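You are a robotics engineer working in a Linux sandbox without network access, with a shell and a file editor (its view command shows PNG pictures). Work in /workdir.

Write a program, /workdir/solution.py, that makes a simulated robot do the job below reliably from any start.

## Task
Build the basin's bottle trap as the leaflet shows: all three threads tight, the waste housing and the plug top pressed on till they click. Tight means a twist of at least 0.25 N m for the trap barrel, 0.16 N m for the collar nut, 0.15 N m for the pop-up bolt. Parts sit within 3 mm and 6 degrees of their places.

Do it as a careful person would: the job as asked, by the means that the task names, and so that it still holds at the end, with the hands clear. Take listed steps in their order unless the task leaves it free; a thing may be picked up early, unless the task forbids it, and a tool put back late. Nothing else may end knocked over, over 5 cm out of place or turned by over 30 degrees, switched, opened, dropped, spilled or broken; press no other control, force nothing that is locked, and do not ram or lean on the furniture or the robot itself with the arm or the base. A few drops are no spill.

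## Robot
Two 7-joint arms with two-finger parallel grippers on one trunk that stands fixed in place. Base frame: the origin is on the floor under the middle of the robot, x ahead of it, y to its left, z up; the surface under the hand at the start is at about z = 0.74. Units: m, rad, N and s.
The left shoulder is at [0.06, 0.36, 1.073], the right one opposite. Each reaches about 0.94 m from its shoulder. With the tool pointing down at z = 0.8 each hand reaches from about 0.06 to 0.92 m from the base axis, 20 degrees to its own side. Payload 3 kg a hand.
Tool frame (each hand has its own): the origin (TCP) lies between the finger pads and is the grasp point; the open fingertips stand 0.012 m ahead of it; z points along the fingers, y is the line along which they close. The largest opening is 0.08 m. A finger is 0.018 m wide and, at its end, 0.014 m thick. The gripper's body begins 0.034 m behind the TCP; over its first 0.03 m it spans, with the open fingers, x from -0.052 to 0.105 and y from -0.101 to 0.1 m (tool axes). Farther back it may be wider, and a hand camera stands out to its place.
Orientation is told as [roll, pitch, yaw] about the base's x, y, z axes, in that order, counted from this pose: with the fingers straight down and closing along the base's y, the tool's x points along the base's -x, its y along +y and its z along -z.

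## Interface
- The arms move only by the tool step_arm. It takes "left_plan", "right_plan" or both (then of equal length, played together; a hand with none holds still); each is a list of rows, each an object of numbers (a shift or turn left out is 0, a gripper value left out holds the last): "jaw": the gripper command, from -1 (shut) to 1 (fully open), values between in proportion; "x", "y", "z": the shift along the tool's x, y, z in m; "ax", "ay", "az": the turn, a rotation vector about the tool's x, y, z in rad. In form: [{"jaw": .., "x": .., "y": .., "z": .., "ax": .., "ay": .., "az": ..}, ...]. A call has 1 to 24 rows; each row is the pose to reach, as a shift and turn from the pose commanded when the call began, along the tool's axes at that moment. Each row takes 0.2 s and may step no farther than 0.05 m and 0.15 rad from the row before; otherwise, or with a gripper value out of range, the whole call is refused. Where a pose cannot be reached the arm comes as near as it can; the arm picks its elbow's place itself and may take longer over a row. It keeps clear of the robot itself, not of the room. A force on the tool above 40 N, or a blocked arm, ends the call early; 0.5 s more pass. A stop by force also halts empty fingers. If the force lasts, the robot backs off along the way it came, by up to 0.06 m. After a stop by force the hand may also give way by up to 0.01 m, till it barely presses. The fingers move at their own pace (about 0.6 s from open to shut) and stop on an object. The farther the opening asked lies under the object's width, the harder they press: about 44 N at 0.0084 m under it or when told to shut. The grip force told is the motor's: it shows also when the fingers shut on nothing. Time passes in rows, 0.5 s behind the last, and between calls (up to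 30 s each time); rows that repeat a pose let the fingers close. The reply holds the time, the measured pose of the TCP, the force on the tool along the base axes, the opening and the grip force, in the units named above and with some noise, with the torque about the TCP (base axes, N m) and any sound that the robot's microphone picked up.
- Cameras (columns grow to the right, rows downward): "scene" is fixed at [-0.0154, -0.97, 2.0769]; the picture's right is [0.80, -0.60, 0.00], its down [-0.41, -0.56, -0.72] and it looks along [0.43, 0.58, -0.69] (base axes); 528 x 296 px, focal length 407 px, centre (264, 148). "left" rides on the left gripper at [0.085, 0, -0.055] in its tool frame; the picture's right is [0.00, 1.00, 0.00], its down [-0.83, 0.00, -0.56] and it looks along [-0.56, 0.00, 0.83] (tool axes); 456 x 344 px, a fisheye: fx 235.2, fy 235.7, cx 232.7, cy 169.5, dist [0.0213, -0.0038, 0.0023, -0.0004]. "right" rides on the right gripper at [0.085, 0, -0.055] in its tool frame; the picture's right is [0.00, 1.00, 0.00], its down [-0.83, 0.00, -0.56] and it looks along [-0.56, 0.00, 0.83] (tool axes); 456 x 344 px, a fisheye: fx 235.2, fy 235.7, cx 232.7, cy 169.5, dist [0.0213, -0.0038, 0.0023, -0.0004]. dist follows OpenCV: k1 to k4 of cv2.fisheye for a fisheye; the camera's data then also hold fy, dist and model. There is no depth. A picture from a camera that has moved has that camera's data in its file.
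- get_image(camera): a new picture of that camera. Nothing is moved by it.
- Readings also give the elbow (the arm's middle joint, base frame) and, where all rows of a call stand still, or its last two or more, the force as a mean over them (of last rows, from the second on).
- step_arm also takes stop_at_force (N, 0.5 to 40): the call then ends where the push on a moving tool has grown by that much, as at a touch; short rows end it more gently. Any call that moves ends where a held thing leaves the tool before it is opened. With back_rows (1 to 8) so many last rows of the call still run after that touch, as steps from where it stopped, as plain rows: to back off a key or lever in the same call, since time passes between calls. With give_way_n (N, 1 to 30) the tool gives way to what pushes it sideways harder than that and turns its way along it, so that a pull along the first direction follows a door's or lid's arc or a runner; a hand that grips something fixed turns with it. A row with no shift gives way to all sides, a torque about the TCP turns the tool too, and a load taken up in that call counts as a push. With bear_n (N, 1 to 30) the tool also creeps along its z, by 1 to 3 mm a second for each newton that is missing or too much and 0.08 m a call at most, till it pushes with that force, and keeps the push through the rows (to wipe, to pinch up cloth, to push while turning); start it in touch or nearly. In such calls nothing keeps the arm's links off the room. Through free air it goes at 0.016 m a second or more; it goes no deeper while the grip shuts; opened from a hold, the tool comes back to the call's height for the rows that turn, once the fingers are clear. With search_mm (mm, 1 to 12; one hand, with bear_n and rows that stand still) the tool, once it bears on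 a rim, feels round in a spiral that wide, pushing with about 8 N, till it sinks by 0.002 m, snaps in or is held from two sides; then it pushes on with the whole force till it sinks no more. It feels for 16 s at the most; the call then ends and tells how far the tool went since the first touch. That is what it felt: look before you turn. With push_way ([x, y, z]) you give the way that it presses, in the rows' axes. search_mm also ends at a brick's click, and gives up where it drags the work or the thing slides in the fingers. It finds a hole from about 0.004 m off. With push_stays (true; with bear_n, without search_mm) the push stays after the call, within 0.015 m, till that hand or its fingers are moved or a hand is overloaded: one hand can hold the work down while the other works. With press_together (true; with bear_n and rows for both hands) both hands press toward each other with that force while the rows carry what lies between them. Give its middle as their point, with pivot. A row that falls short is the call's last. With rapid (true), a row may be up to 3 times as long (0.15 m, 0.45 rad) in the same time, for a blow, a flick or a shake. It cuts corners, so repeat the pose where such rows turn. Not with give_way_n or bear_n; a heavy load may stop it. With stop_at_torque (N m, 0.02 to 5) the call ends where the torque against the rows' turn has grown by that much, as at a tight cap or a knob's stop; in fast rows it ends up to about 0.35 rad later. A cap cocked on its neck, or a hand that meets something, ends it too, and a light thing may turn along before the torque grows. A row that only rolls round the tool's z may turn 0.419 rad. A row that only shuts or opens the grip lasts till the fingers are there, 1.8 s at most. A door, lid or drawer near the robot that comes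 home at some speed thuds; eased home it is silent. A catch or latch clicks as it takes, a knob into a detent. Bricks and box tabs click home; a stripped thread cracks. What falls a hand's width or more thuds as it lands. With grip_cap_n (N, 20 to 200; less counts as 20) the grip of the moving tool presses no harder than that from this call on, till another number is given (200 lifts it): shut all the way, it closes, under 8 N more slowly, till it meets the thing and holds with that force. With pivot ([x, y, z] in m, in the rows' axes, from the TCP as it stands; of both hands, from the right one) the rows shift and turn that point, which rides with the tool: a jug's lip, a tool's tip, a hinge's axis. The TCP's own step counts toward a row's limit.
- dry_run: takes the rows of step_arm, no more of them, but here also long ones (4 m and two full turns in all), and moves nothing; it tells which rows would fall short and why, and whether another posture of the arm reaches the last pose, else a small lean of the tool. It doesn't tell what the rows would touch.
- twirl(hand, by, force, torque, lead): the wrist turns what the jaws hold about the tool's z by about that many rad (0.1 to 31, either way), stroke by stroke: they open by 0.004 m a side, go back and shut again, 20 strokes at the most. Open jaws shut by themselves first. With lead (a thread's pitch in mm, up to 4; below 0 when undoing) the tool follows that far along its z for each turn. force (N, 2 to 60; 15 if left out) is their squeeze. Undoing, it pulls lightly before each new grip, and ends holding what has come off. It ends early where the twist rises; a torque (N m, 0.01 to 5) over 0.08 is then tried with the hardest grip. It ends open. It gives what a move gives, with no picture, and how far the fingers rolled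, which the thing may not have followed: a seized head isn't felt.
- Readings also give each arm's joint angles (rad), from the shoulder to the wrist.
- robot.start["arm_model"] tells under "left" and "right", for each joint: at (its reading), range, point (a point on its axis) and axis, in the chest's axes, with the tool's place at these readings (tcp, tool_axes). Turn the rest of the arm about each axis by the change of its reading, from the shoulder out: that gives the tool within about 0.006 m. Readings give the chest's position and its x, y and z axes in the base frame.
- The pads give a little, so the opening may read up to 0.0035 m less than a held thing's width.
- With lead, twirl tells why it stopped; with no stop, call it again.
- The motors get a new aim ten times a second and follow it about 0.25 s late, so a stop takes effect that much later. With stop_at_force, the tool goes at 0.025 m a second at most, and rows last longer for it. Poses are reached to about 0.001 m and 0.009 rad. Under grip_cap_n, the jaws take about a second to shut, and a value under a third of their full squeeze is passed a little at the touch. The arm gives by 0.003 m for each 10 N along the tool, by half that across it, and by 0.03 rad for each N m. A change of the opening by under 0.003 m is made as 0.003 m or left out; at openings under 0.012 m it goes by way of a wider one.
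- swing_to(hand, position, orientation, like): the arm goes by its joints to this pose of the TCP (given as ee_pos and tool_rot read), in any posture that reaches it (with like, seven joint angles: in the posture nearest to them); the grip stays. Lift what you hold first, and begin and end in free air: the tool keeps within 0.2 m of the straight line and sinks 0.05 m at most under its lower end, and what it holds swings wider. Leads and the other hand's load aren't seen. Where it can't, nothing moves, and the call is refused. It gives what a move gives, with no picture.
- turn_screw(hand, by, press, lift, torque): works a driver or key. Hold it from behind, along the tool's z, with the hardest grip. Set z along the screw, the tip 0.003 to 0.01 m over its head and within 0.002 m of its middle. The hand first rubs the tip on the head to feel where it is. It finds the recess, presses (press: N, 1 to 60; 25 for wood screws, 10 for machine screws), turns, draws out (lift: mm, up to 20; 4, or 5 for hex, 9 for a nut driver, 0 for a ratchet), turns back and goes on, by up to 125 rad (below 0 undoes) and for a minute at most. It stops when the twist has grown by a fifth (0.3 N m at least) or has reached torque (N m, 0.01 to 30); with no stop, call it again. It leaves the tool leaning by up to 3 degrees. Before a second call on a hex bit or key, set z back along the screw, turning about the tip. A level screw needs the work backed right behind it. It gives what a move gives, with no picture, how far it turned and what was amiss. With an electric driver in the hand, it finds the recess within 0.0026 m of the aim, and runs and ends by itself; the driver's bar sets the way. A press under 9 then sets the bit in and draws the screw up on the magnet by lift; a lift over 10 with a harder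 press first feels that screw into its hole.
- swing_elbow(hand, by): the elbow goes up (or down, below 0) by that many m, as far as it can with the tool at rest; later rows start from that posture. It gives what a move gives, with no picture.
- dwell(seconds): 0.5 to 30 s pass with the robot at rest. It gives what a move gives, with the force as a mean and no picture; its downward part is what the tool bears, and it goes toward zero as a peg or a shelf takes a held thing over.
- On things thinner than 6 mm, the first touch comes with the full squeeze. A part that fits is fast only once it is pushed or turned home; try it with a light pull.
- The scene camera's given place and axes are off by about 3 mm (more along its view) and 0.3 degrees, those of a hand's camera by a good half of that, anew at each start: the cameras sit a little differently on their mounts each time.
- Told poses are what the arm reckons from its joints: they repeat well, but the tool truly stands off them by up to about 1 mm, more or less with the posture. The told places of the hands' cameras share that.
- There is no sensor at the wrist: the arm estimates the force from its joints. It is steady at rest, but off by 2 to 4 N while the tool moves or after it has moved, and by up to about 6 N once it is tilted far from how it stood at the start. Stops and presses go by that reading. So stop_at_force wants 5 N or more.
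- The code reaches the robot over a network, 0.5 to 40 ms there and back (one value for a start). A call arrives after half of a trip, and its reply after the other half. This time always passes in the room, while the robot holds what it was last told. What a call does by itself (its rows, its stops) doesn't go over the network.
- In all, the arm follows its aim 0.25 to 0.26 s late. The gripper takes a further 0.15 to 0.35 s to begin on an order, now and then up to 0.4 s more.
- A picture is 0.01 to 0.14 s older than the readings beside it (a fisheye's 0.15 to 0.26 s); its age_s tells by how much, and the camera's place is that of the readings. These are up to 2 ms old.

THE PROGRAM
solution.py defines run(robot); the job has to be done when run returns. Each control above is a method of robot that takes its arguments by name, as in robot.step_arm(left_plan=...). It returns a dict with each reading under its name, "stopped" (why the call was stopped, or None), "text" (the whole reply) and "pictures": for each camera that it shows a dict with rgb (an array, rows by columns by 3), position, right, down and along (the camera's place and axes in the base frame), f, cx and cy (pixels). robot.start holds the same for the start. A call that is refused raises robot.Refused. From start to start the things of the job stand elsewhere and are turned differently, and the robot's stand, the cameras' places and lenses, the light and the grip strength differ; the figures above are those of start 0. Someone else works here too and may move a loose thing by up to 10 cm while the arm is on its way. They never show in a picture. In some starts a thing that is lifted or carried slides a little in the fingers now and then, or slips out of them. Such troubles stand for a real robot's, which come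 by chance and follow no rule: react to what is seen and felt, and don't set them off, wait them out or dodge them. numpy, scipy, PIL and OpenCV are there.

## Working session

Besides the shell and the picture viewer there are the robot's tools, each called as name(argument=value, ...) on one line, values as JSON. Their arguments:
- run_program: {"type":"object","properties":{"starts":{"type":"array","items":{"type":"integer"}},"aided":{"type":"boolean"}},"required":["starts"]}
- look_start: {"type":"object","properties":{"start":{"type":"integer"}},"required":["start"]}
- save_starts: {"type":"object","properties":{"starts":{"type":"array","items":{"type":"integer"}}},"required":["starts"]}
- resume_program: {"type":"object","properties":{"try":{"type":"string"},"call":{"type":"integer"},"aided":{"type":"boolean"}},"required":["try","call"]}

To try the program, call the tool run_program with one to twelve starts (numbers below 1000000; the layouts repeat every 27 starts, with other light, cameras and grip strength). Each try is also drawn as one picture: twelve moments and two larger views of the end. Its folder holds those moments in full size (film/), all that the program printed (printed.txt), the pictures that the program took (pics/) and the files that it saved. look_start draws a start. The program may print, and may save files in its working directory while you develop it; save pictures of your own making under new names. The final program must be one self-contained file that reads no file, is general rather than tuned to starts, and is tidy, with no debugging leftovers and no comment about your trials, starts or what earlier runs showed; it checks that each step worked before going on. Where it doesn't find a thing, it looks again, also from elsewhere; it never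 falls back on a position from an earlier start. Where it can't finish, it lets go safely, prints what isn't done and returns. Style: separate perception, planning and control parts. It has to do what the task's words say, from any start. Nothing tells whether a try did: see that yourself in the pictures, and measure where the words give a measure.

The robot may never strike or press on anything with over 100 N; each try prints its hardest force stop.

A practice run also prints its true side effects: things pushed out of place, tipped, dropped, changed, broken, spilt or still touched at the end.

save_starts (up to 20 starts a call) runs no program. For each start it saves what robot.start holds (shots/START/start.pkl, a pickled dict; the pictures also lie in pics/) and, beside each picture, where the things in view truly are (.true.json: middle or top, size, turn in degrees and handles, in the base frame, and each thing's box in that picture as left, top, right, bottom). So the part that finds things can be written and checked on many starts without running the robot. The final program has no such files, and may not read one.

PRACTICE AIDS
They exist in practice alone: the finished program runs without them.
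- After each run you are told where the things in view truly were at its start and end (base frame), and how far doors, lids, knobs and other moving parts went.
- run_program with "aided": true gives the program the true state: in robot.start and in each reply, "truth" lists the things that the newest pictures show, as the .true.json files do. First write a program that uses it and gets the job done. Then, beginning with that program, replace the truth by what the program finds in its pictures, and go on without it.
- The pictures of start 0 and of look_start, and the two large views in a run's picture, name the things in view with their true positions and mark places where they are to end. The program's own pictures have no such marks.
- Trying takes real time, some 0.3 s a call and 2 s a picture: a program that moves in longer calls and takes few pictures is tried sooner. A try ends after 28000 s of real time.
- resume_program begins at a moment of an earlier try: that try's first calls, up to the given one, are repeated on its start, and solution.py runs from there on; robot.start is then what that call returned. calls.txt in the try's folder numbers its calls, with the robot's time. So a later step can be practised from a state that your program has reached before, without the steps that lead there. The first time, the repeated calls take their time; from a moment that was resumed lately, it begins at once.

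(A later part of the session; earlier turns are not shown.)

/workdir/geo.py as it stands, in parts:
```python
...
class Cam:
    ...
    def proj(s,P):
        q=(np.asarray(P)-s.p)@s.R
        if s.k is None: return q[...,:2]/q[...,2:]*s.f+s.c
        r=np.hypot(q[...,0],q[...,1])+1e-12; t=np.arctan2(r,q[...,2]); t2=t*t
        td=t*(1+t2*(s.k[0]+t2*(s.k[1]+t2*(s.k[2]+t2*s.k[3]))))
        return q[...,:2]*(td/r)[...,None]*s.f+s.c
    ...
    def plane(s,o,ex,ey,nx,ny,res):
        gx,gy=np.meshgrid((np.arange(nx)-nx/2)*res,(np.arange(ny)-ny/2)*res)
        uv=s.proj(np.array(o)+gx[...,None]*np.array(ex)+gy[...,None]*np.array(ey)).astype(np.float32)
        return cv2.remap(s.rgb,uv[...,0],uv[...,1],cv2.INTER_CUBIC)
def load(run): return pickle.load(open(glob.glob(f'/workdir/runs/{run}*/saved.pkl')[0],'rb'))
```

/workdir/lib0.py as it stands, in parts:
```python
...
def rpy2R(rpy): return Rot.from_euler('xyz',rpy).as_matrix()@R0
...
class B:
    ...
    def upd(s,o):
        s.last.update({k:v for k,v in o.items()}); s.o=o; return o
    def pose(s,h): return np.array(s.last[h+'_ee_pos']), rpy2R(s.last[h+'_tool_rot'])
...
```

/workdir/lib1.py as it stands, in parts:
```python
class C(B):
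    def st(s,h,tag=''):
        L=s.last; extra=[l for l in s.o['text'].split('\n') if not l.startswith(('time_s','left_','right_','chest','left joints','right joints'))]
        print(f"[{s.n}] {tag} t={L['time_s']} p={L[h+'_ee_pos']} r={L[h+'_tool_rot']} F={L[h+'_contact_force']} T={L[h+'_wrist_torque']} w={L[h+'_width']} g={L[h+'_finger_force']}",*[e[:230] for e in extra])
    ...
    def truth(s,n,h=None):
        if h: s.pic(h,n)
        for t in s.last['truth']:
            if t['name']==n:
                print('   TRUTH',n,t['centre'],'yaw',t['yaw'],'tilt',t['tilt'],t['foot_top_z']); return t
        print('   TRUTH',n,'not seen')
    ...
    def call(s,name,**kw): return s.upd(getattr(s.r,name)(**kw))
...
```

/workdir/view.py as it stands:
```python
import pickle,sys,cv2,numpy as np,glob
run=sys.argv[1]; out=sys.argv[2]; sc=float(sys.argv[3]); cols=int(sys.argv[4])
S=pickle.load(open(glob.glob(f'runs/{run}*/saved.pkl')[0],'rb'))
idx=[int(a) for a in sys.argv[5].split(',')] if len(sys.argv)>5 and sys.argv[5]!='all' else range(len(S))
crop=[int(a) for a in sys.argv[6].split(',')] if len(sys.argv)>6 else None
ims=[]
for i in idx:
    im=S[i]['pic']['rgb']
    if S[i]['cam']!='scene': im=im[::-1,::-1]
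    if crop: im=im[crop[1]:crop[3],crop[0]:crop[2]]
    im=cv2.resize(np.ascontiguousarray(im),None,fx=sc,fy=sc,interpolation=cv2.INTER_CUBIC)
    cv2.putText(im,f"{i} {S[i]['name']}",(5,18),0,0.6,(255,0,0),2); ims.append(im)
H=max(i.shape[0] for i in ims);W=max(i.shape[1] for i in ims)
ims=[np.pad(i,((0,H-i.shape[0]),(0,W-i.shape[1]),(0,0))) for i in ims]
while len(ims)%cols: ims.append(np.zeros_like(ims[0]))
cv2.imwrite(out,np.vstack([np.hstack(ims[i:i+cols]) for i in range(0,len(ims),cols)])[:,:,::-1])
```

```bash
cd /workdir; cat runs/008*/printed.txt | head -16; python3 view.py 008 tmp/a.png 1.6 5 all 103,30,343,260
```

```text
[4] board touch t=28.1 p=[0.7198, 0.2801, 0.7601] r=[0.001, 0.0, -0.001] F=[0.5, -1.9, 1.3] T=[0.21, -0.25, 0.11] w=0.0298 g=0.0 stopped in row 11 (left hand): the force on the tool changed by as much as was asked; the commanded pose now lies on the row's line, as far along as the tool got
[5]  t=29.1 p=[0.7199, 0.28, 0.7601] r=[0.001, 0.0, -0.001] F=[0.3, -1.9, 1.3] T=[0.2, -0.27, 0.11] w=0.0298 g=0.0
[6] press t=29.9 p=[0.72, 0.2799, 0.7601] r=[0.0, 0.0, -0.001] F=[-1.3, -1.8, 5.2] T=[0.13, -0.23, 0.1] w=0.0297 g=0.0
[7] press t=30.6 p=[0.72, 0.2799, 0.7601] r=[0.0, 0.0, -0.001] F=[-3.6, -1.4, 9.4] T=[0.2, -0.19, 0.1] w=0.0297 g=0.1
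STOP stopped in row 2 (left hand): the force on the tool passed its limit at 40 N (the readings are from after the stop); the commanded pose is now the mea
[14] at t=37.0 p=[0.6738, 0.2327, 0.7705] r=[-0.002, -0.004, 0.0] F=[0.6, 0.1, -0.6] T=[-0.03, -0.05, -0.08] w=0.0138 g=0.0 stops so far: 1, the hardest at 40 N
[16] grip t=38.8 p=[0.6734, 0.2319, 0.7706] r=[0.002, 0.002, 0.0] F=[1.4, -0.5, 0.1] T=[0.1, 0.07, -0.03] w=0.0036 g=22.9 stops so far: 1, the hardest at 40 N
   TRUTH base seal [0.673, 0.205, 0.76] yaw -89.0 tilt 0 [0.757, 0.762]
[18] lift t=39.7 p=[0.6735, 0.2324, 0.8006] r=[0.002, 0.002, 0.0] F=[0.7, -0.2, -0.7] T=[0.11, 0.0, -0.02] w=0.0036 g=23.0 stops so far: 1, the hardest at 40 N
   TRUTH base seal [0.673, 0.205, 0.789] yaw -89.0 tilt 0 [0.787, 0.792]
[-0.0005 -0.0274 -0.0116]
[25] above t=45.0 p=[0.7409, 0.0974, 0.8231] r=[-0.002, -0.002, 0.0] F=[1.2, 0.5, -0.8] T=[-0.12, 0.06, 0.03] w=0.0036 g=22.9 stops so far: 1, the hardest at 40 N
   TRUTH base seal [0.74, 0.07, 0.812] yaw -89.0 tilt 0 [0.809, 0.815]
   TRUTH trap base [0.739, 0.07, 0.776] yaw -88.0 tilt 0 [0.748, 0.804]
[27] down t=46.7 p=[0.741, 0.0974, 0.8161] r=[0.0, -0.002, 0.0] F=[0.0, 0.0, 1.4] T=[-0.07, 0.03, 0.04] w=0.0036 g=22.5 stops so far: 1, the hardest at 40 N stopped in row 6 (left hand): the force on the tool changed by as much as was asked; the commanded pose now lies on the row's line, as far along as the tool got
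   TRUTH base seal [0.74, 0.07, 0.805] yaw -89.0 tilt 0 [0.803, 0.808]
```

View /workdir/tmp/a.png

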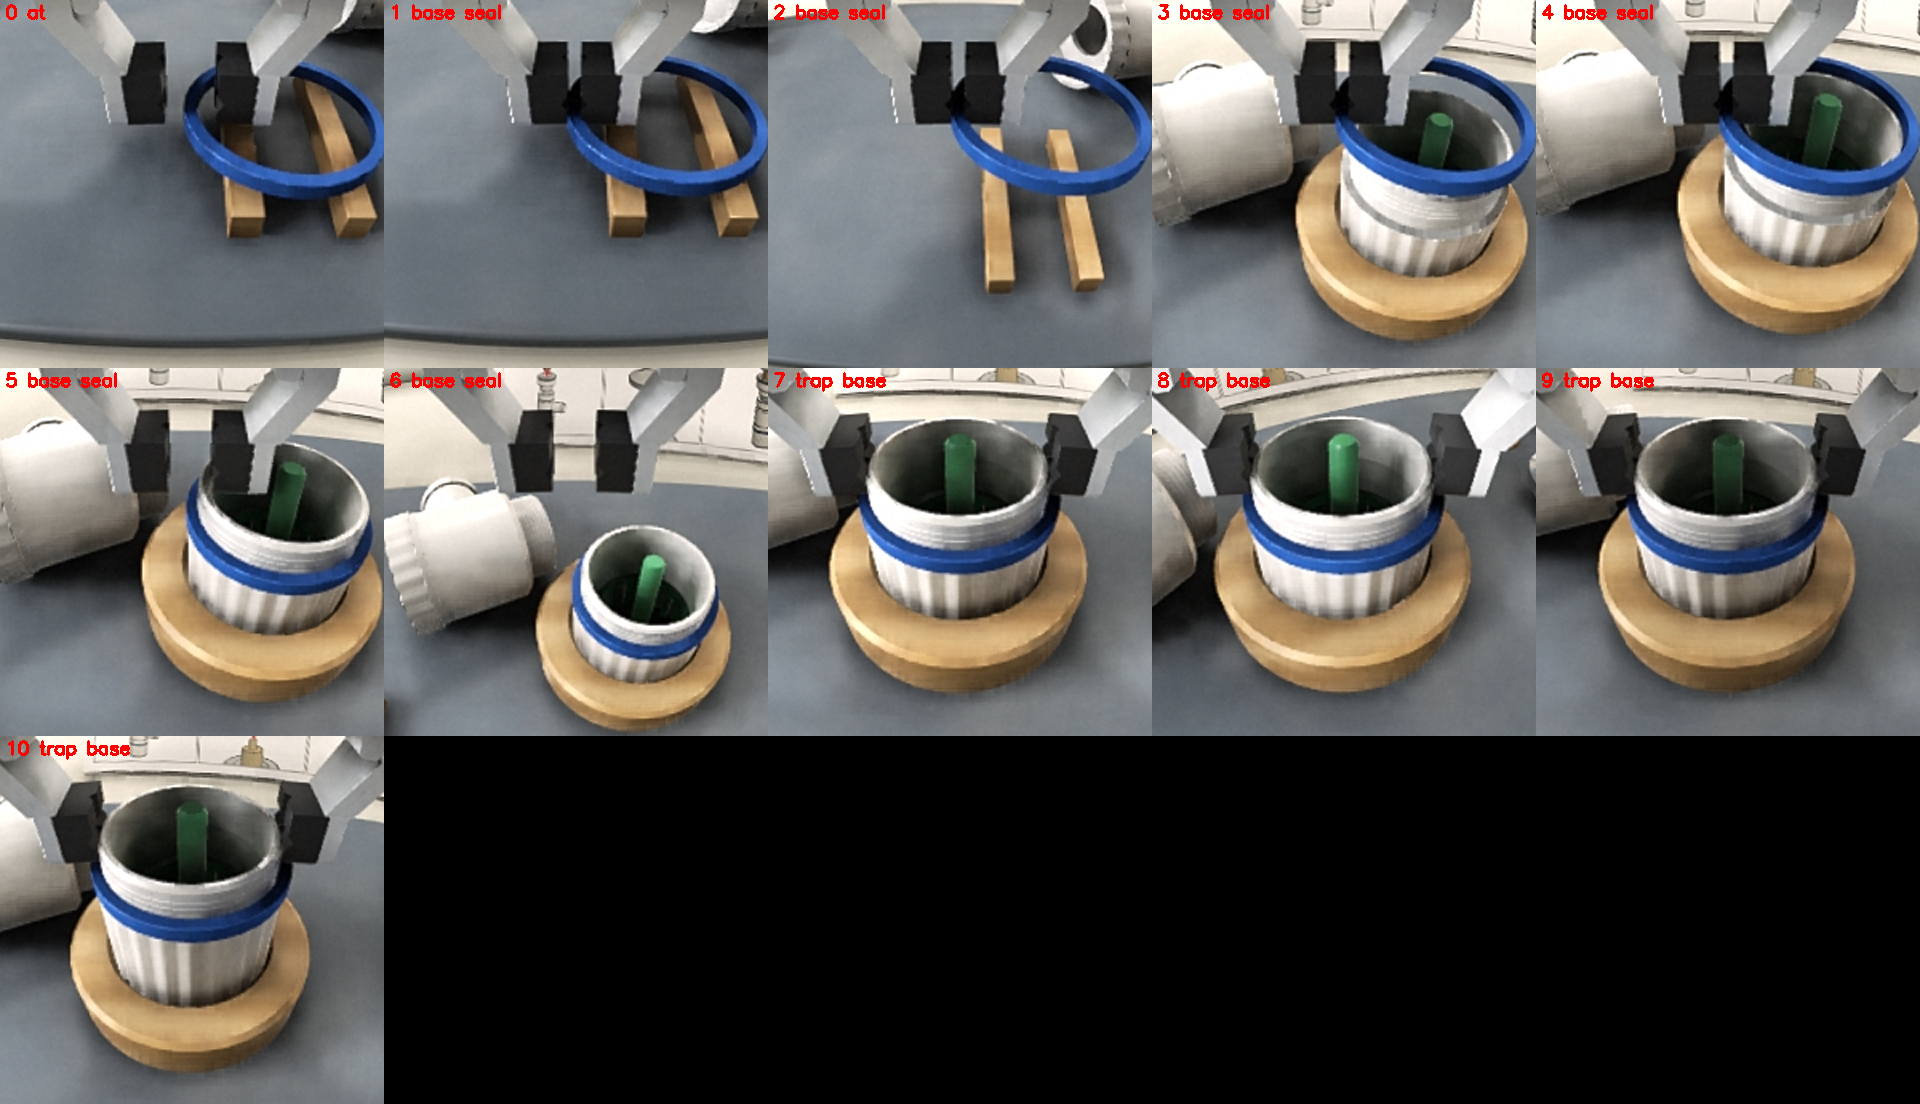

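```bash
cd /workdir; cat > tmp/hand.py <<'E'
import sys; sys.path.insert(0,'/workdir')
from geo import *; from lib0 import rpy2R
import itertools
S=load('006')
def box(im,cam,p,R,lo,hi,col,sc):
    C=np.array(list(itertools.product(*zip(lo,hi))))
    for i in range(8):
        for j in range(i):
            if (C[i]!=C[j]).sum()==1:
                P=p+np.linspace(C[i],C[j],12)@R.T
                uv=(cam.proj(P)+0.5)*sc-0.5
                cv2.polylines(im,[np.round(uv*16).astype(np.int32)],False,col,1,cv2.LINE_AA,4)
ims=[]
for i in (1,3,4,7):
    s=S[i]; cam=Cam(s['pic']); p=np.array(s['read']['left_ee_pos']); R=rpy2R(s['read']['left_tool_rot']); sc=3
    im=cv2.resize(((cam.rgb/255.)**0.7*255).astype(np.uint8),None,fx=sc,fy=sc,interpolation=cv2.INTER_CUBIC)
    box(im,cam,p,R,(-0.018,-0.101,-0.075),(0.018,0.1,-0.034),(255,0,0),sc)
    box(im,cam,p,R,(-0.052,-0.015,-0.075),(-0.028,0.015,-0.040),(0,255,0),sc)
    box(im,cam,p,R,(0.078,-0.015,-0.085),(0.108,0.015,-0.052),(0,255,255),sc)
    w=s['read']['left_width']/2
    box(im,cam,p,R,(-0.009,w,-0.006),(0.009,w+0.014,0.012),(255,255,0),sc)
    ims.append(im[::-1,::-1][0:860,200:1050])
cv2.imwrite('tmp/a.png',np.vstack([np.hstack(ims[:2]),np.hstack(ims[2:])])[:,:,::-1])
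E
python3 tmp/hand.py
```

```text
(no output)
```

View /workdir/tmp/a.png

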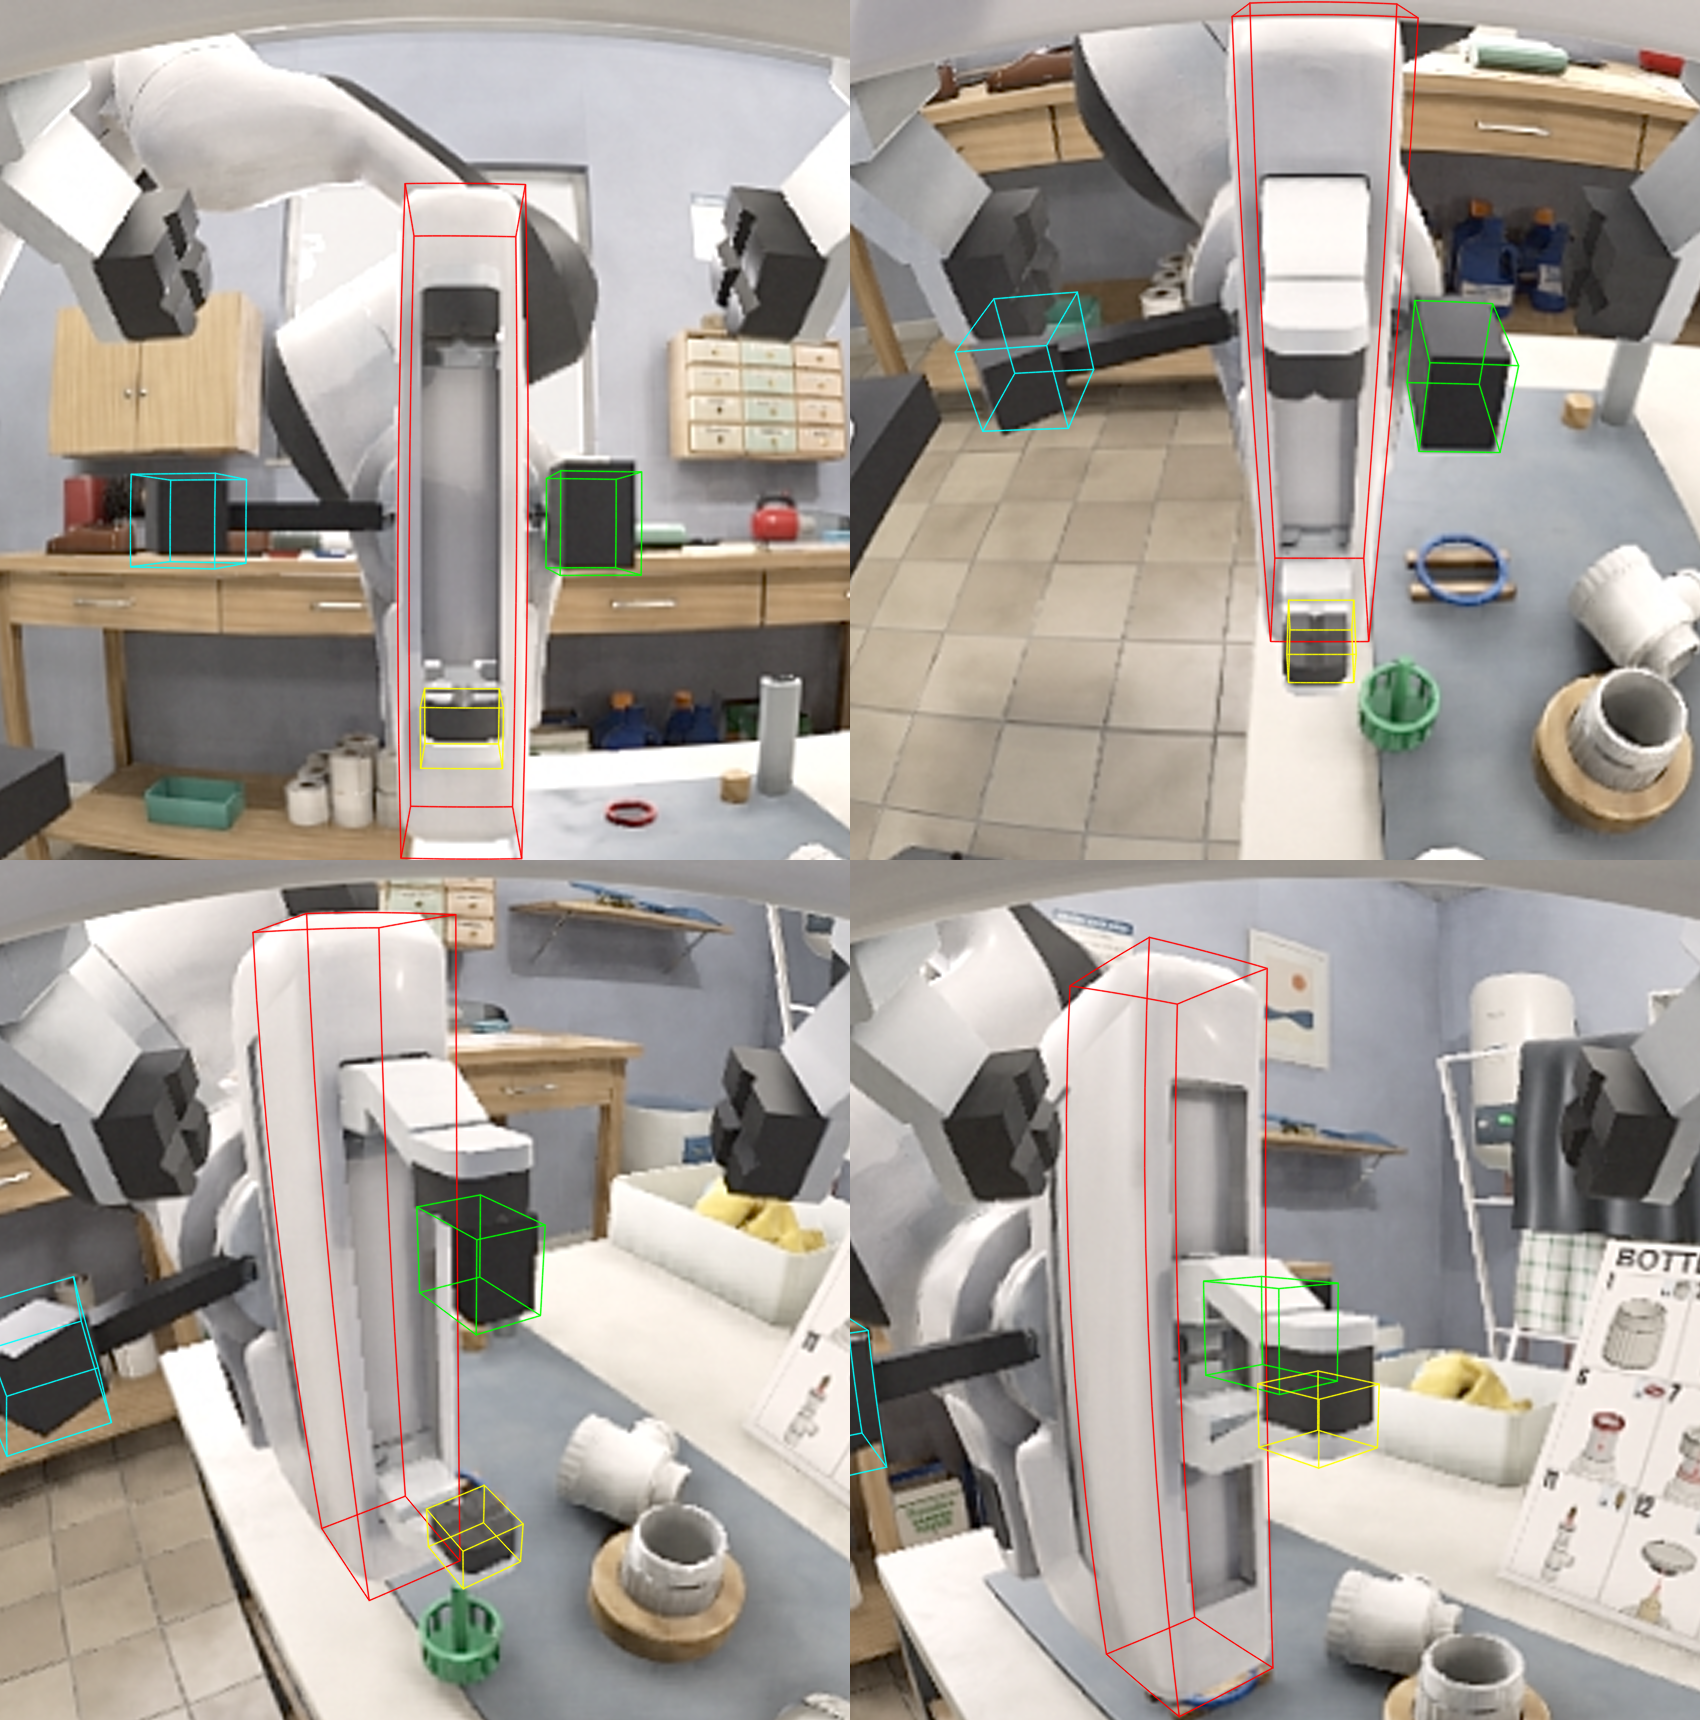

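```bash
cd /workdir; cat > tmp/prof.py <<'E'
import sys; sys.path.insert(0,'/workdir')
from geo import *
S=load('005'); ims=[]
for i in (1,5,7,9,11,13,15,19,21,23):
    s=S[i]; cam=Cam(s['pic']); t=[t for t in s['truth'] if t['name']==s['name']][0]
    o=np.array([*t['centre'][:2],t['foot_top_z'][0]]); d=o-cam.p; d[2]=0; d/=np.linalg.norm(d); ex=np.array([d[1],-d[0],0])
    res=0.00018; n=500; zc=0.03 if i!=23 else 0.07
    im=cam.plane(o+[0,0,zc],ex,[0,0,-1],n,n,res)
    for k in range(-40,41,10):
        x=int(n/2+k/1000/res); cv2.line(im,(x,0),(x,n),(255,0,0),1); cv2.putText(im,str(k),(x+2,n-5),0,0.4,(255,0,0))
    for k in range(-10,120,10):
        y=int(n/2-(k/1000-zc)/res); cv2.line(im,(0,y),(n,y),(255,0,0),1); cv2.putText(im,str(k),(2,y-2),0,0.4,(255,0,0))
    ims.append(im)
ims+= [ims[0]*0]*2
cv2.imwrite('tmp/a.png',np.vstack([np.hstack(ims[i:i+4]) for i in (0,4,8)])[:,:,::-1])
E
python3 tmp/prof.py
```

```text
(no output)
```

View /workdir/tmp/a.png

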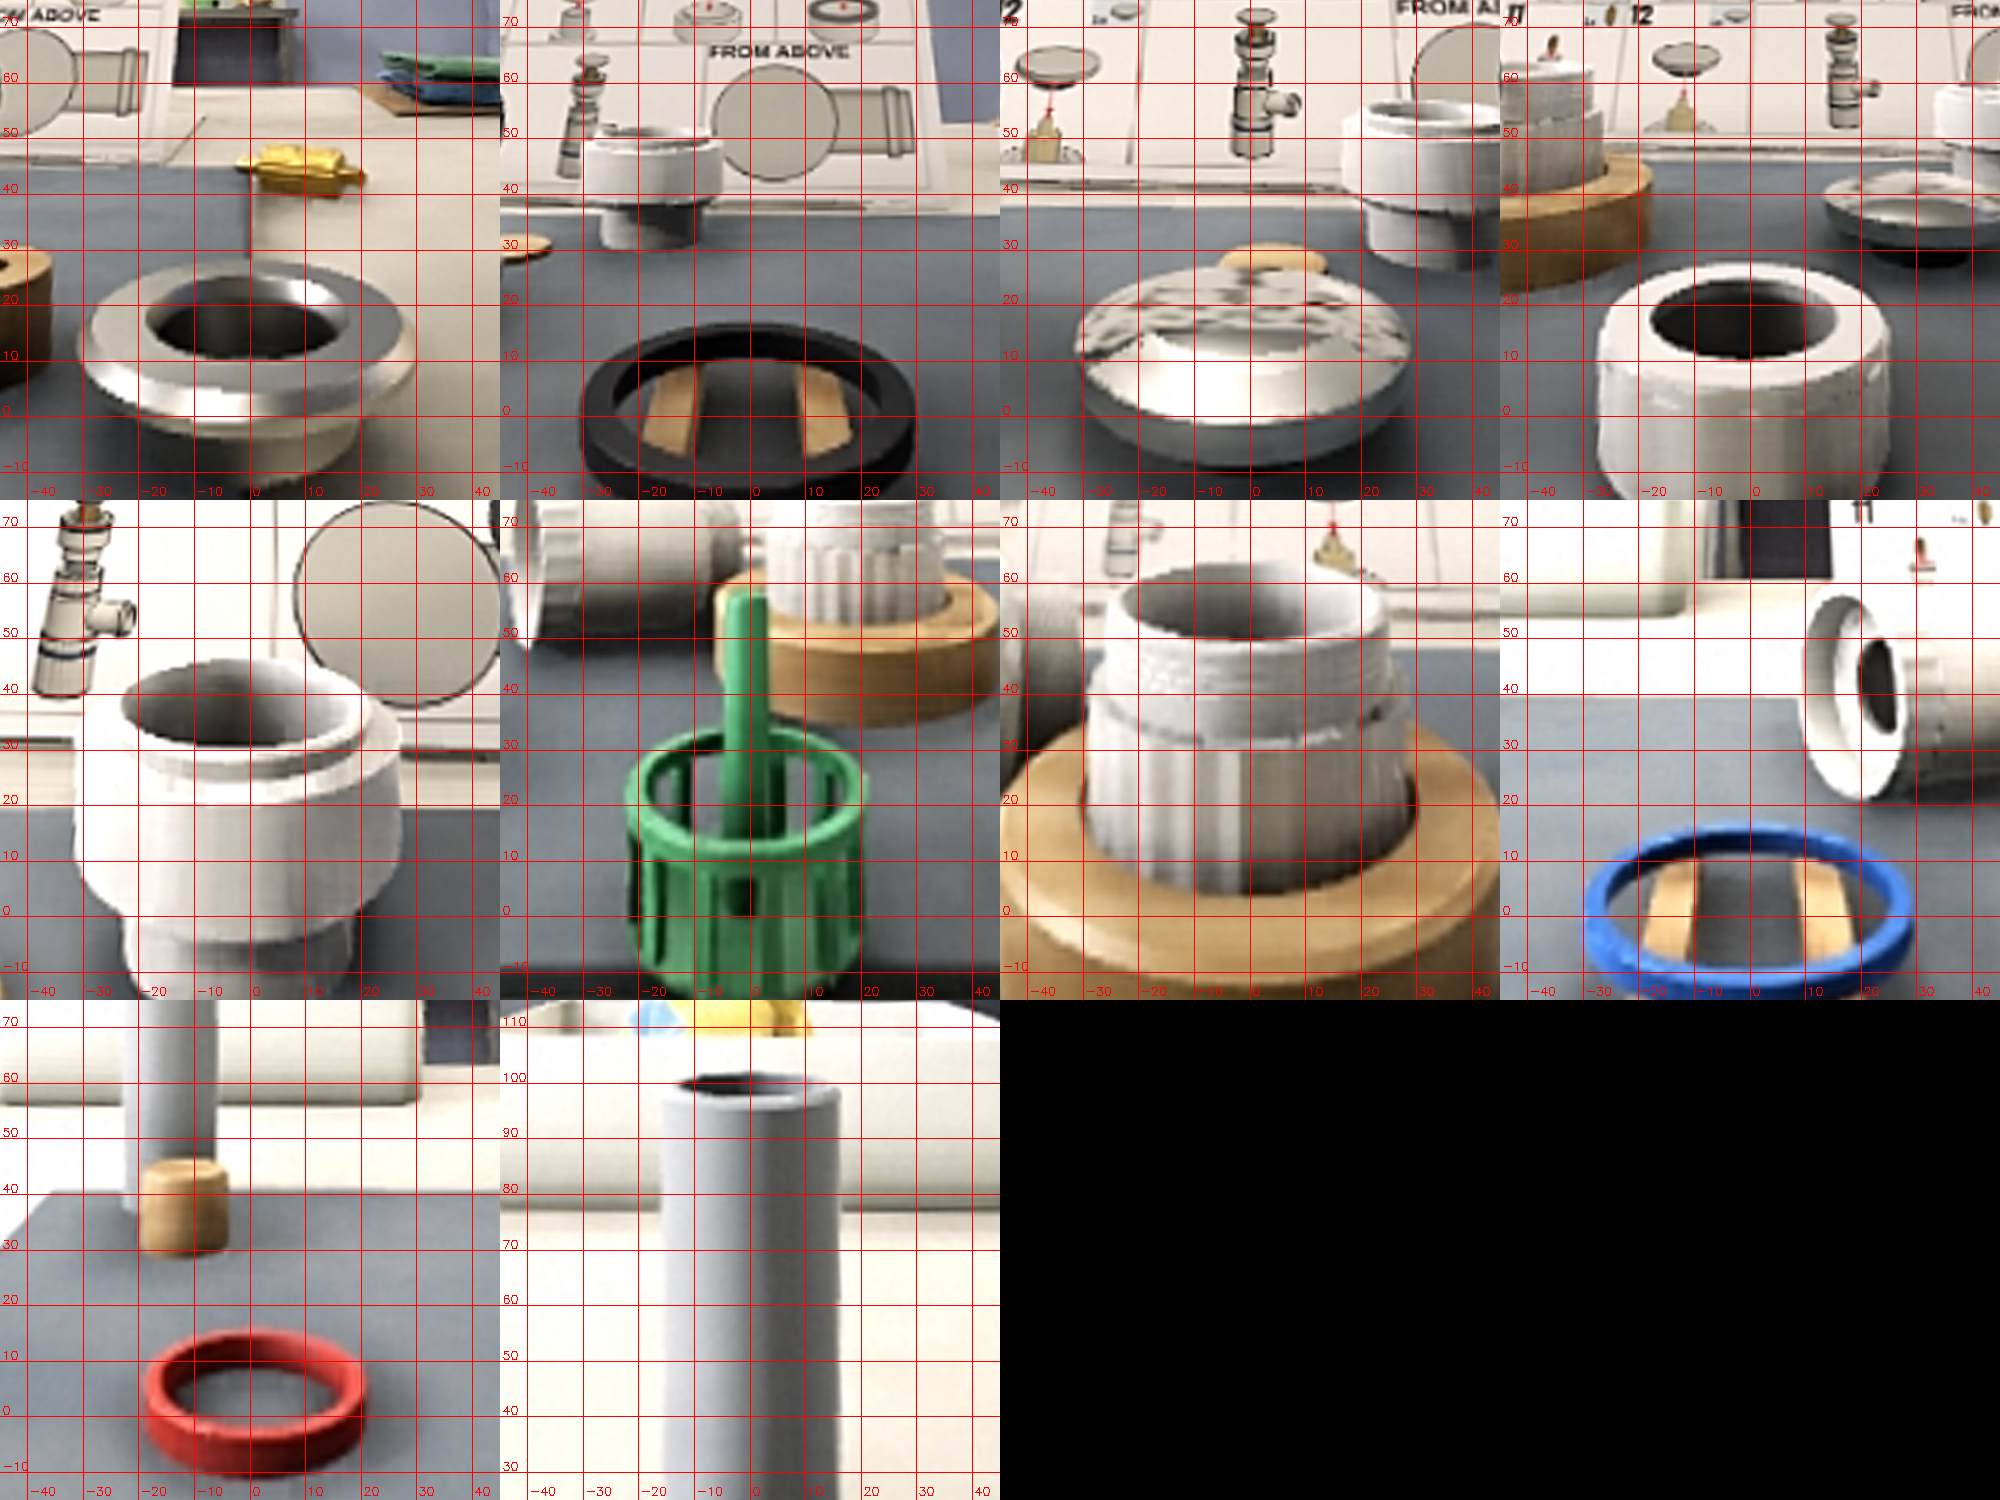

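```bash
cd /workdir; cat > e6.py <<'E'
def run(robot):
    b=C(robot); h='left'
    b.st=lambda h,tag: C.st(b,h,tag)
    b.o=robot.start
    def S(rows,tag,**kw):
        b.upd(robot.step_arm(left_plan=rows,**kw)); b.st(h,tag)
    b.call('dwell',seconds=1); b.st(h,'rest')
    for F in (0,10,20,30):
        kw=dict(bear_n=F) if F else {}
        if F: S([{}]*6,f'press {F}',**kw)
        S([dict(az=0.02*i) for i in range(1,11)]+[dict(az=0.2)]*3,f'twist {F}',**kw); b.truth('trap base',h)
        S([dict(az=-0.02*i) for i in range(1,11)]+[dict(az=-0.2)]*3,f'back {F}',**kw); b.truth('trap base',h)
    p=b.pose(h)[0]
    for F in (0,1,2):
        b.call('dwell',seconds=1); b.st(h,'rest')
        S([dict(z=0.003)]*3,'push')
        S([dict(az=0.02*i) for i in range(1,11)]+[dict(az=0.2)]*3,f'twist'); b.truth('trap base',h)
        S([dict(az=-0.02*i) for i in range(1,11)]+[dict(az=-0.2)]*3,f'back'); b.truth('trap base',h)
E
cat lib0.py lib1.py e6.py > solution.py; sed -n 38,44p runs/008*/calls.txt; tail -1 runs/008*/calls.txt
```

```text
38 37.0 s step_arm
39 37.0 s get_image
40 38.8 s step_arm
41 38.8 s get_image
42 39.7 s step_arm
43 39.8 s get_image
44 40.8 s step_arm
73 70.8 s get_image
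```

```bash
cd /workdir; sed -n '1,3p;23,27p;62,68p' runs/008*/calls.txt
```

```text
1 2.5 s step_arm
2 4.4 s step_arm
3 5.7 s step_arm
23 21.6 s step_arm
24 21.6 s get_image
25 23.4 s step_arm
26 24.5 s step_arm
27 25.4 s step_arm
62 56.0 s step_arm
63 56.8 s step_arm
64 57.5 s step_arm
65 59.3 s step_arm
66 59.3 s get_image
67 63.6 s step_arm
68 63.6 s get_image
```

resume_program(try="008_start0", call=66, aided=true)

```text
start 0: the program ran to its end; ended at 116 s after 38 calls; force stops 2, the hardest at 40 N; side effects: bt base is still touched; bt seal is still touched; picture: runs/009_start0/film.png
truly, at the start (base frame, m): hair sieve middle [0.623, 0.103, 0.777], turned -169.0 degrees; base seal middle [0.672, 0.205, 0.759], turned -90.0 degrees; dip tube middle [0.842, 0.393, 0.797], turned -134.0 degrees; tube washer middle [0.708, 0.365, 0.751], turned 75.0 degrees; waste gasket middle [0.672, -0.155, 0.76], turned -90.0 degrees; strainer flange middle [0.652, -0.299, 0.757], turned 88.0 degrees; trap barrel middle [0.788, 0.154, 0.772], turned 26.0 degrees; collar nut middle [0.64, -0.006, 0.758], turned -40.0 degrees; waste housing middle [0.824, -0.115, 0.769], turned -34.0 degrees; pop-up bolt middle [0.84, -0.322, 0.751], turned 157.0 degrees; plug top middle [0.733, -0.058, 0.758], turned -174.0 degrees; trap base middle [0.74, 0.07, 0.776], turned -90.0 degrees; grey draining board middle [0.74, 0.07, 0.755], turned -90.0 degrees; bottle trap leaflet middle [1.007, -0.049, 0.873], turned -93.0 degrees
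truly, at the end (base frame, m): hair sieve middle [0.741, 0.069, 0.781], turned -161.0 degrees; base seal middle [0.741, 0.07, 0.792], turned -63.0 degrees; dip tube middle [0.843, 0.393, 0.797], turned -134.0 degrees; tube washer middle [0.709, 0.365, 0.751], turned 75.0 degrees; waste gasket middle [0.673, -0.155, 0.76], turned -90.0 degrees; strainer flange middle [0.653, -0.299, 0.757], turned 88.0 degrees; trap barrel middle [0.789, 0.154, 0.773], turned 26.0 degrees; collar nut middle [0.641, -0.006, 0.758], turned -40.0 degrees; waste housing middle [0.825, -0.115, 0.769], turned -34.0 degrees; pop-up bolt middle [0.84, -0.322, 0.751], turned 156.0 degrees; plug top middle [0.734, -0.058, 0.758], turned -174.0 degrees; trap base middle [0.741, 0.069, 0.776], turned -78.0 degrees; grey draining board middle [0.741, 0.07, 0.755], turned -90.0 degrees; bottle trap leaflet middle [1.007, -0.049, 0.873], turned -93.0 degrees; green draining board middle [0.94, 0.134, 0.602], turned 180.0 degrees; face disc middle [0.632, 0.072, 0.43], turned 180.0 degrees
07, -0.005] F=[-7.2, 4.8, 29.8] T=[0.36, 0.12, 0.01] w=0.0488 g=43.3 stops so far: 1, the hardest at 40 N
[22] push t=93.7 p=[0.7421, 0.0698, 0.8069] r=[0.0, -0.005, -0.005] F=[-9.8, 5.7, 35.1] T=[0.38, 0.2, 0.04] w=0.0488 g=42.4 stops so far: 1, the hardest at 40 N
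[23] twist t=95.6 p=[0.7427, 0.0701, 0.8071] r=[0.005, -0.004, -0.094] F=[-2.7, 2.3, 3.6] T=[-0.01, 0.01, 0.12] w=0.0488 g=42.8 stops so far: 2, the hardest at 40 N stopped in row 7 (left hand): the force on the tool passed its limit at 40 N (the readings are from after the stop); the commanded pose is now the measured one
   TRUTH trap base [0.741, 0.07, 0.776] yaw -89.0 tilt 1 [0.748, 0.805]
[25] back t=98.7 p=[0.7423, 0.0697, 0.8074] r=[0.007, -0.002, 0.101] F=[-3.1, 2.0, 4.4] T=[-0.01, 0.1, -0.14] w=0.0488 g=43.1 stops so far: 2, the hardest at 40 N
   TRUTH trap base [0.741, 0.069, 0.776] yaw -78.0 tilt 1 [0.748, 0.805]
[27] rest t=100.2 p=[0.7425, 0.0697, 0.8073] r=[0.007, -0.002, 0.103] F=[-2.7, 2.1, 4.4] T=[0.0, 0.09, -0.12] w=0.0488 g=42.4 stops so far: 2, the hardest at 40 N
[28] push t=101.3 p=[0.7426, 0.0698, 0.8073] r=[0.007, -0.003, 0.103] F=[-6.1, 3.6, 9.9] T=[0.0, 0.12, -0.13] w=0.0488 g=43.2 stops so far: 2, the hardest at 40 N
[29] twist t=104.5 p=[0.7425, 0.0702, 0.8073] r=[0.004, -0.003, -0.094] F=[-4.1, 3.4, 9.2] T=[0.13, 0.18, 0.14] w=0.0488 g=42.8 stops so far: 2, the hardest at 40 N
   TRUTH trap base [0.741, 0.07, 0.776] yaw -89.0 tilt 0 [0.748, 0.804]
[31] back t=107.6 p=[0.7421, 0.0697, 0.8072] r=[0.002, -0.004, 0.103] F=[-3.4, 3.8, 9.1] T=[0.16, 0.47, -0.01] w=0.0488 g=42.6 stops so far: 2, the hardest at 40 N
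   TRUTH trap base [0.741, 0.069, 0.776] yaw -78.0 tilt 0 [0.748, 0.804]
[33] rest t=109.1 p=[0.7424, 0.0697, 0.8073] r=[0.003, -0.002, 0.099] F=[-4.3, 3.5, 9.2] T=[0.16, 0.33, 0.04] w=0.0488 g=43.0 stops so far: 2, the hardest at 40 N
[34] push t=110.2 p=[0.7424, 0.0697, 0.8071] r=[0.005, -0.005, 0.1] F=[-4.7, 2.2, 13.5] T=[0.35, 0.31, 0.05] w=0.0488 g=42.7 stops so far: 2, the hardest at 40 N
[35] twist t=113.4 p=[0.7426, 0.0701, 0.8072] r=[0.005, -0.005, -0.093] F=[-4.4, 2.5, 13.5] T=[0.32, 0.29, 0.09] w=0.0488 g=43.1 stops so far: 2, the hardest at 40 N
   TRUTH trap base [0.741, 0.07, 0.776] yaw -89.0 tilt 0 [0.748, 0.804]
[37] back t=116.5 p=[0.7422, 0.0694, 0.807] r=[0.007, -0.007, 0.095] F=[-4.6, 3.9, 13.9] T=[0.02, 0.32, -0.24] w=0.0488 g=43.2 stops so far: 2, the hardest at 40 N
   TRUTH trap base [0.741, 0.069, 0.776] yaw -78.0 tilt 1 [0.748, 0.804]
```

```bash
cd /workdir; cut -c1-330 runs/009*/printed.txt | head -30
```

```text
[1] rest t=60.8 p=[0.7399, 0.0705, 0.8088] r=[-0.002, -0.002, 0.002] F=[0.9, 0.9, -0.8] T=[0.02, 0.04, -0.08] w=0.049 g=43.7 stops so far: 1, the hardest at 40 N
[2] twist 0 t=64.0 p=[0.74, 0.0703, 0.8088] r=[0.0, -0.002, -0.204] F=[-0.3, 1.8, 0.1] T=[-0.09, -0.06, -0.06] w=0.049 g=44.0 stops so far: 1, the hardest at 40 N
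   TRUTH trap base [0.74, 0.07, 0.776] yaw -100.0 tilt 0 [0.748, 0.804]
[4] back 0 t=67.1 p=[0.7399, 0.0704, 0.8088] r=[0.0, -0.002, -0.005] F=[1.4, 1.0, -0.7] T=[0.0, 0.2, 0.06] w=0.049 g=43.9 stops so far: 1, the hardest at 40 N
   TRUTH trap base [0.739, 0.07, 0.776] yaw -88.0 tilt 0 [0.748, 0.804]
[6] press 10 t=68.8 p=[0.7406, 0.0701, 0.8087] r=[0.0, -0.005, -0.005] F=[-2.2, 2.2, 9.0] T=[0.03, 0.07, 0.09] w=0.049 g=43.7 stops so far: 1, the hardest at 40 N
[7] twist 10 t=71.9 p=[0.7411, 0.0705, 0.8087] r=[0.0, -0.005, -0.195] F=[-1.7, 2.6, 10.6] T=[0.13, 0.01, 0.0] w=0.049 g=44.3 stops so far: 1, the hardest at 40 N
   TRUTH trap base [0.741, 0.07, 0.776] yaw -99.0 tilt 0 [0.748, 0.804]
[9] back 10 t=75.1 p=[0.7409, 0.0696, 0.8087] r=[0.0, -0.001, -0.005] F=[-1.1, 0.7, 9.3] T=[0.26, 0.11, -0.08] w=0.049 g=43.9 stops so far: 1, the hardest at 40 N
   TRUTH trap base [0.74, 0.069, 0.776] yaw -88.0 tilt 0 [0.748, 0.804]
[11] press 20 t=76.8 p=[0.7413, 0.0696, 0.8084] r=[0.002, 0.0, -0.005] F=[-5.2, 2.6, 20.0] T=[0.35, 0.25, -0.07] w=0.049 g=43.6 stops so far: 1, the hardest at 40 N
[12] twist 20 t=79.9 p=[0.7417, 0.0705, 0.8072] r=[0.0, -0.004, -0.201] F=[-4.6, 6.3, 20.4] T=[0.09, -0.13, 0.15] w=0.0488 g=42.3 stops so far: 1, the hardest at 40 N
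   TRUTH trap base [0.741, 0.07, 0.776] yaw -96.0 tilt 0 [0.748, 0.804]
[14] back 20 t=83.1 p=[0.7415, 0.0698, 0.8067] r=[0.002, -0.009, -0.005] F=[-4.4, 2.9, 20.1] T=[0.12, 0.07, -0.01] w=0.0488 g=42.6 stops so far: 1, the hardest at 40 N
   TRUTH trap base [0.74, 0.069, 0.776] yaw -85.0 tilt 0 [0.748, 0.804]
[16] press 30 t=84.8 p=[0.7417, 0.0699, 0.8067] r=[0.002, -0.009, -0.004] F=[-8.8, 4.9, 28.9] T=[0.16, 0.13, 0.03] w=0.0488 g=43.2 stops so far: 1, the hardest at 40 N
[17] twist 30 t=87.9 p=[0.7418, 0.0704, 0.8067] r=[0.002, -0.005, -0.195] F=[-6.6, 6.8, 29.2] T=[0.12, 0.12, 0.22] w=0.0488 g=42.7 stops so far: 1, the hardest at 40 N
   TRUTH trap base [0.741, 0.07, 0.776] yaw -95.0 tilt 0 [0.748, 0.804]
[19] back 30 t=91.0 p=[0.7419, 0.0697, 0.8069] r=[0.0, -0.007, -0.01] F=[-7.6, 5.0, 29.9] T=[0.36, 0.11, -0.11] w=0.0488 g=42.6 stops so far: 1, the hardest at 40 N
   TRUTH trap base [0.741, 0.069, 0.776] yaw -84.0 tilt 0 [0.748, 0.804]
[21] rest t=92.6 p=[0.742, 0.0697, 0.8069] r=[0.0, -0.007, -0.005] F=[-7.2, 4.8, 29.8] T=[0.36, 0.12, 0.01] w=0.0488 g=43.3 stops so far: 1, the hardest at 40 N
[22] push t=93.7 p=[0.7421, 0.0698, 0.8069] r=[0.0, -0.005, -0.005] F=[-9.8, 5.7, 35.1] T=[0.38, 0.2, 0.04] w=0.0488 g=42.4 stops so far: 1, the hardest at 40 N
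[23] twist t=95.6 p=[0.7427, 0.0701, 0.8071] r=[0.005, -0.004, -0.094] F=[-2.7, 2.3, 3.6] T=[-0.01, 0.01, 0.12] w=0.0488 g=42.8 stops so far: 2, the hardest at 40 N stopped in row 7 (left hand): the force on the tool passed its limit at 40 N (the readings are from after the stop); the commanded pose is now the measured one
   TRUTH trap base [0.741, 0.07, 0.776] yaw -89.0 tilt 1 [0.748, 0.805]
[25] back t=98.7 p=[0.7423, 0.0697, 0.8074] r=[0.007, -0.002, 0.101] F=[-3.1, 2.0, 4.4] T=[-0.01, 0.1, -0.14] w=0.0488 g=43.1 stops so far: 2, the hardest at 40 N
   TRUTH trap base [0.741, 0.069, 0.776] yaw -78.0 tilt 1 [0.748, 0.805]
[27] rest t=100.2 p=[0.7425, 0.0697, 0.8073] r=[0.007, -0.002, 0.103] F=[-2.7, 2.1, 4.4] T=[0.0, 0.09, -0.12] w=0.0488 g=42.4 stops so far: 2, the hardest at 40 N
[28] push t=101.3 p=[0.7426, 0.0698, 0.8073] r=[0.007, -0.003, 0.103] F=[-6.1, 3.6, 9.9] T=[0.0, 0.12, -0.13] w=0.0488 g=43.2 stops so far: 2, the hardest at 40 N
[29] twist t=104.5 p=[0.7425, 0.0702, 0.8073] r=[0.004, -0.003, -0.094] F=[-4.1, 3.4, 9.2] T=[0.13, 0.18, 0.14] w=0.0488 g=42.8 stops so far: 2, the hardest at 40 N
   TRUTH trap base [0.741, 0.07, 0.776] yaw -89.0 tilt 0 [0.748, 0.804]
```

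```bash
cd /workdir; cat > tmp/top.py <<'E'
import sys,json; sys.path.insert(0,'/workdir')
from geo import *
s=sys.argv[1]
d=pickle.load(open(f'/workdir/shots/{s}/start.pkl','rb')); ims=[]
for c,y in (('left',0.24),('right',-0.2)):
    cam=Cam(d['pictures'][c]); res=0.0006; n=900; m=800
    im=cam.plane([0.76,y,0.765],[0,-1,0],[-1,0,0],n,m,res)
    for k in np.arange(0.55,1.0,0.05):
        v=int(m/2-(k-0.76)/res); cv2.line(im,(0,v),(15,v),(255,0,0),1); cv2.putText(im,f'{k:.2f}',(16,v+4),0,0.4,(255,0,0))
    for k in np.arange(-0.5,0.55,0.05):
        v=int(n/2-(k-y)/res); cv2.line(im,(v,m-15),(v,m),(255,0,0),1); cv2.putText(im,f'{k:.2f}',(v-14,m-18),0,0.4,(255,0,0))
    ims.append(im)
cv2.imwrite('/workdir/tmp/a.png',np.hstack(ims)[:,:,::-1])
E
python3 tmp/top.py 7
```

```text
(no output)
```

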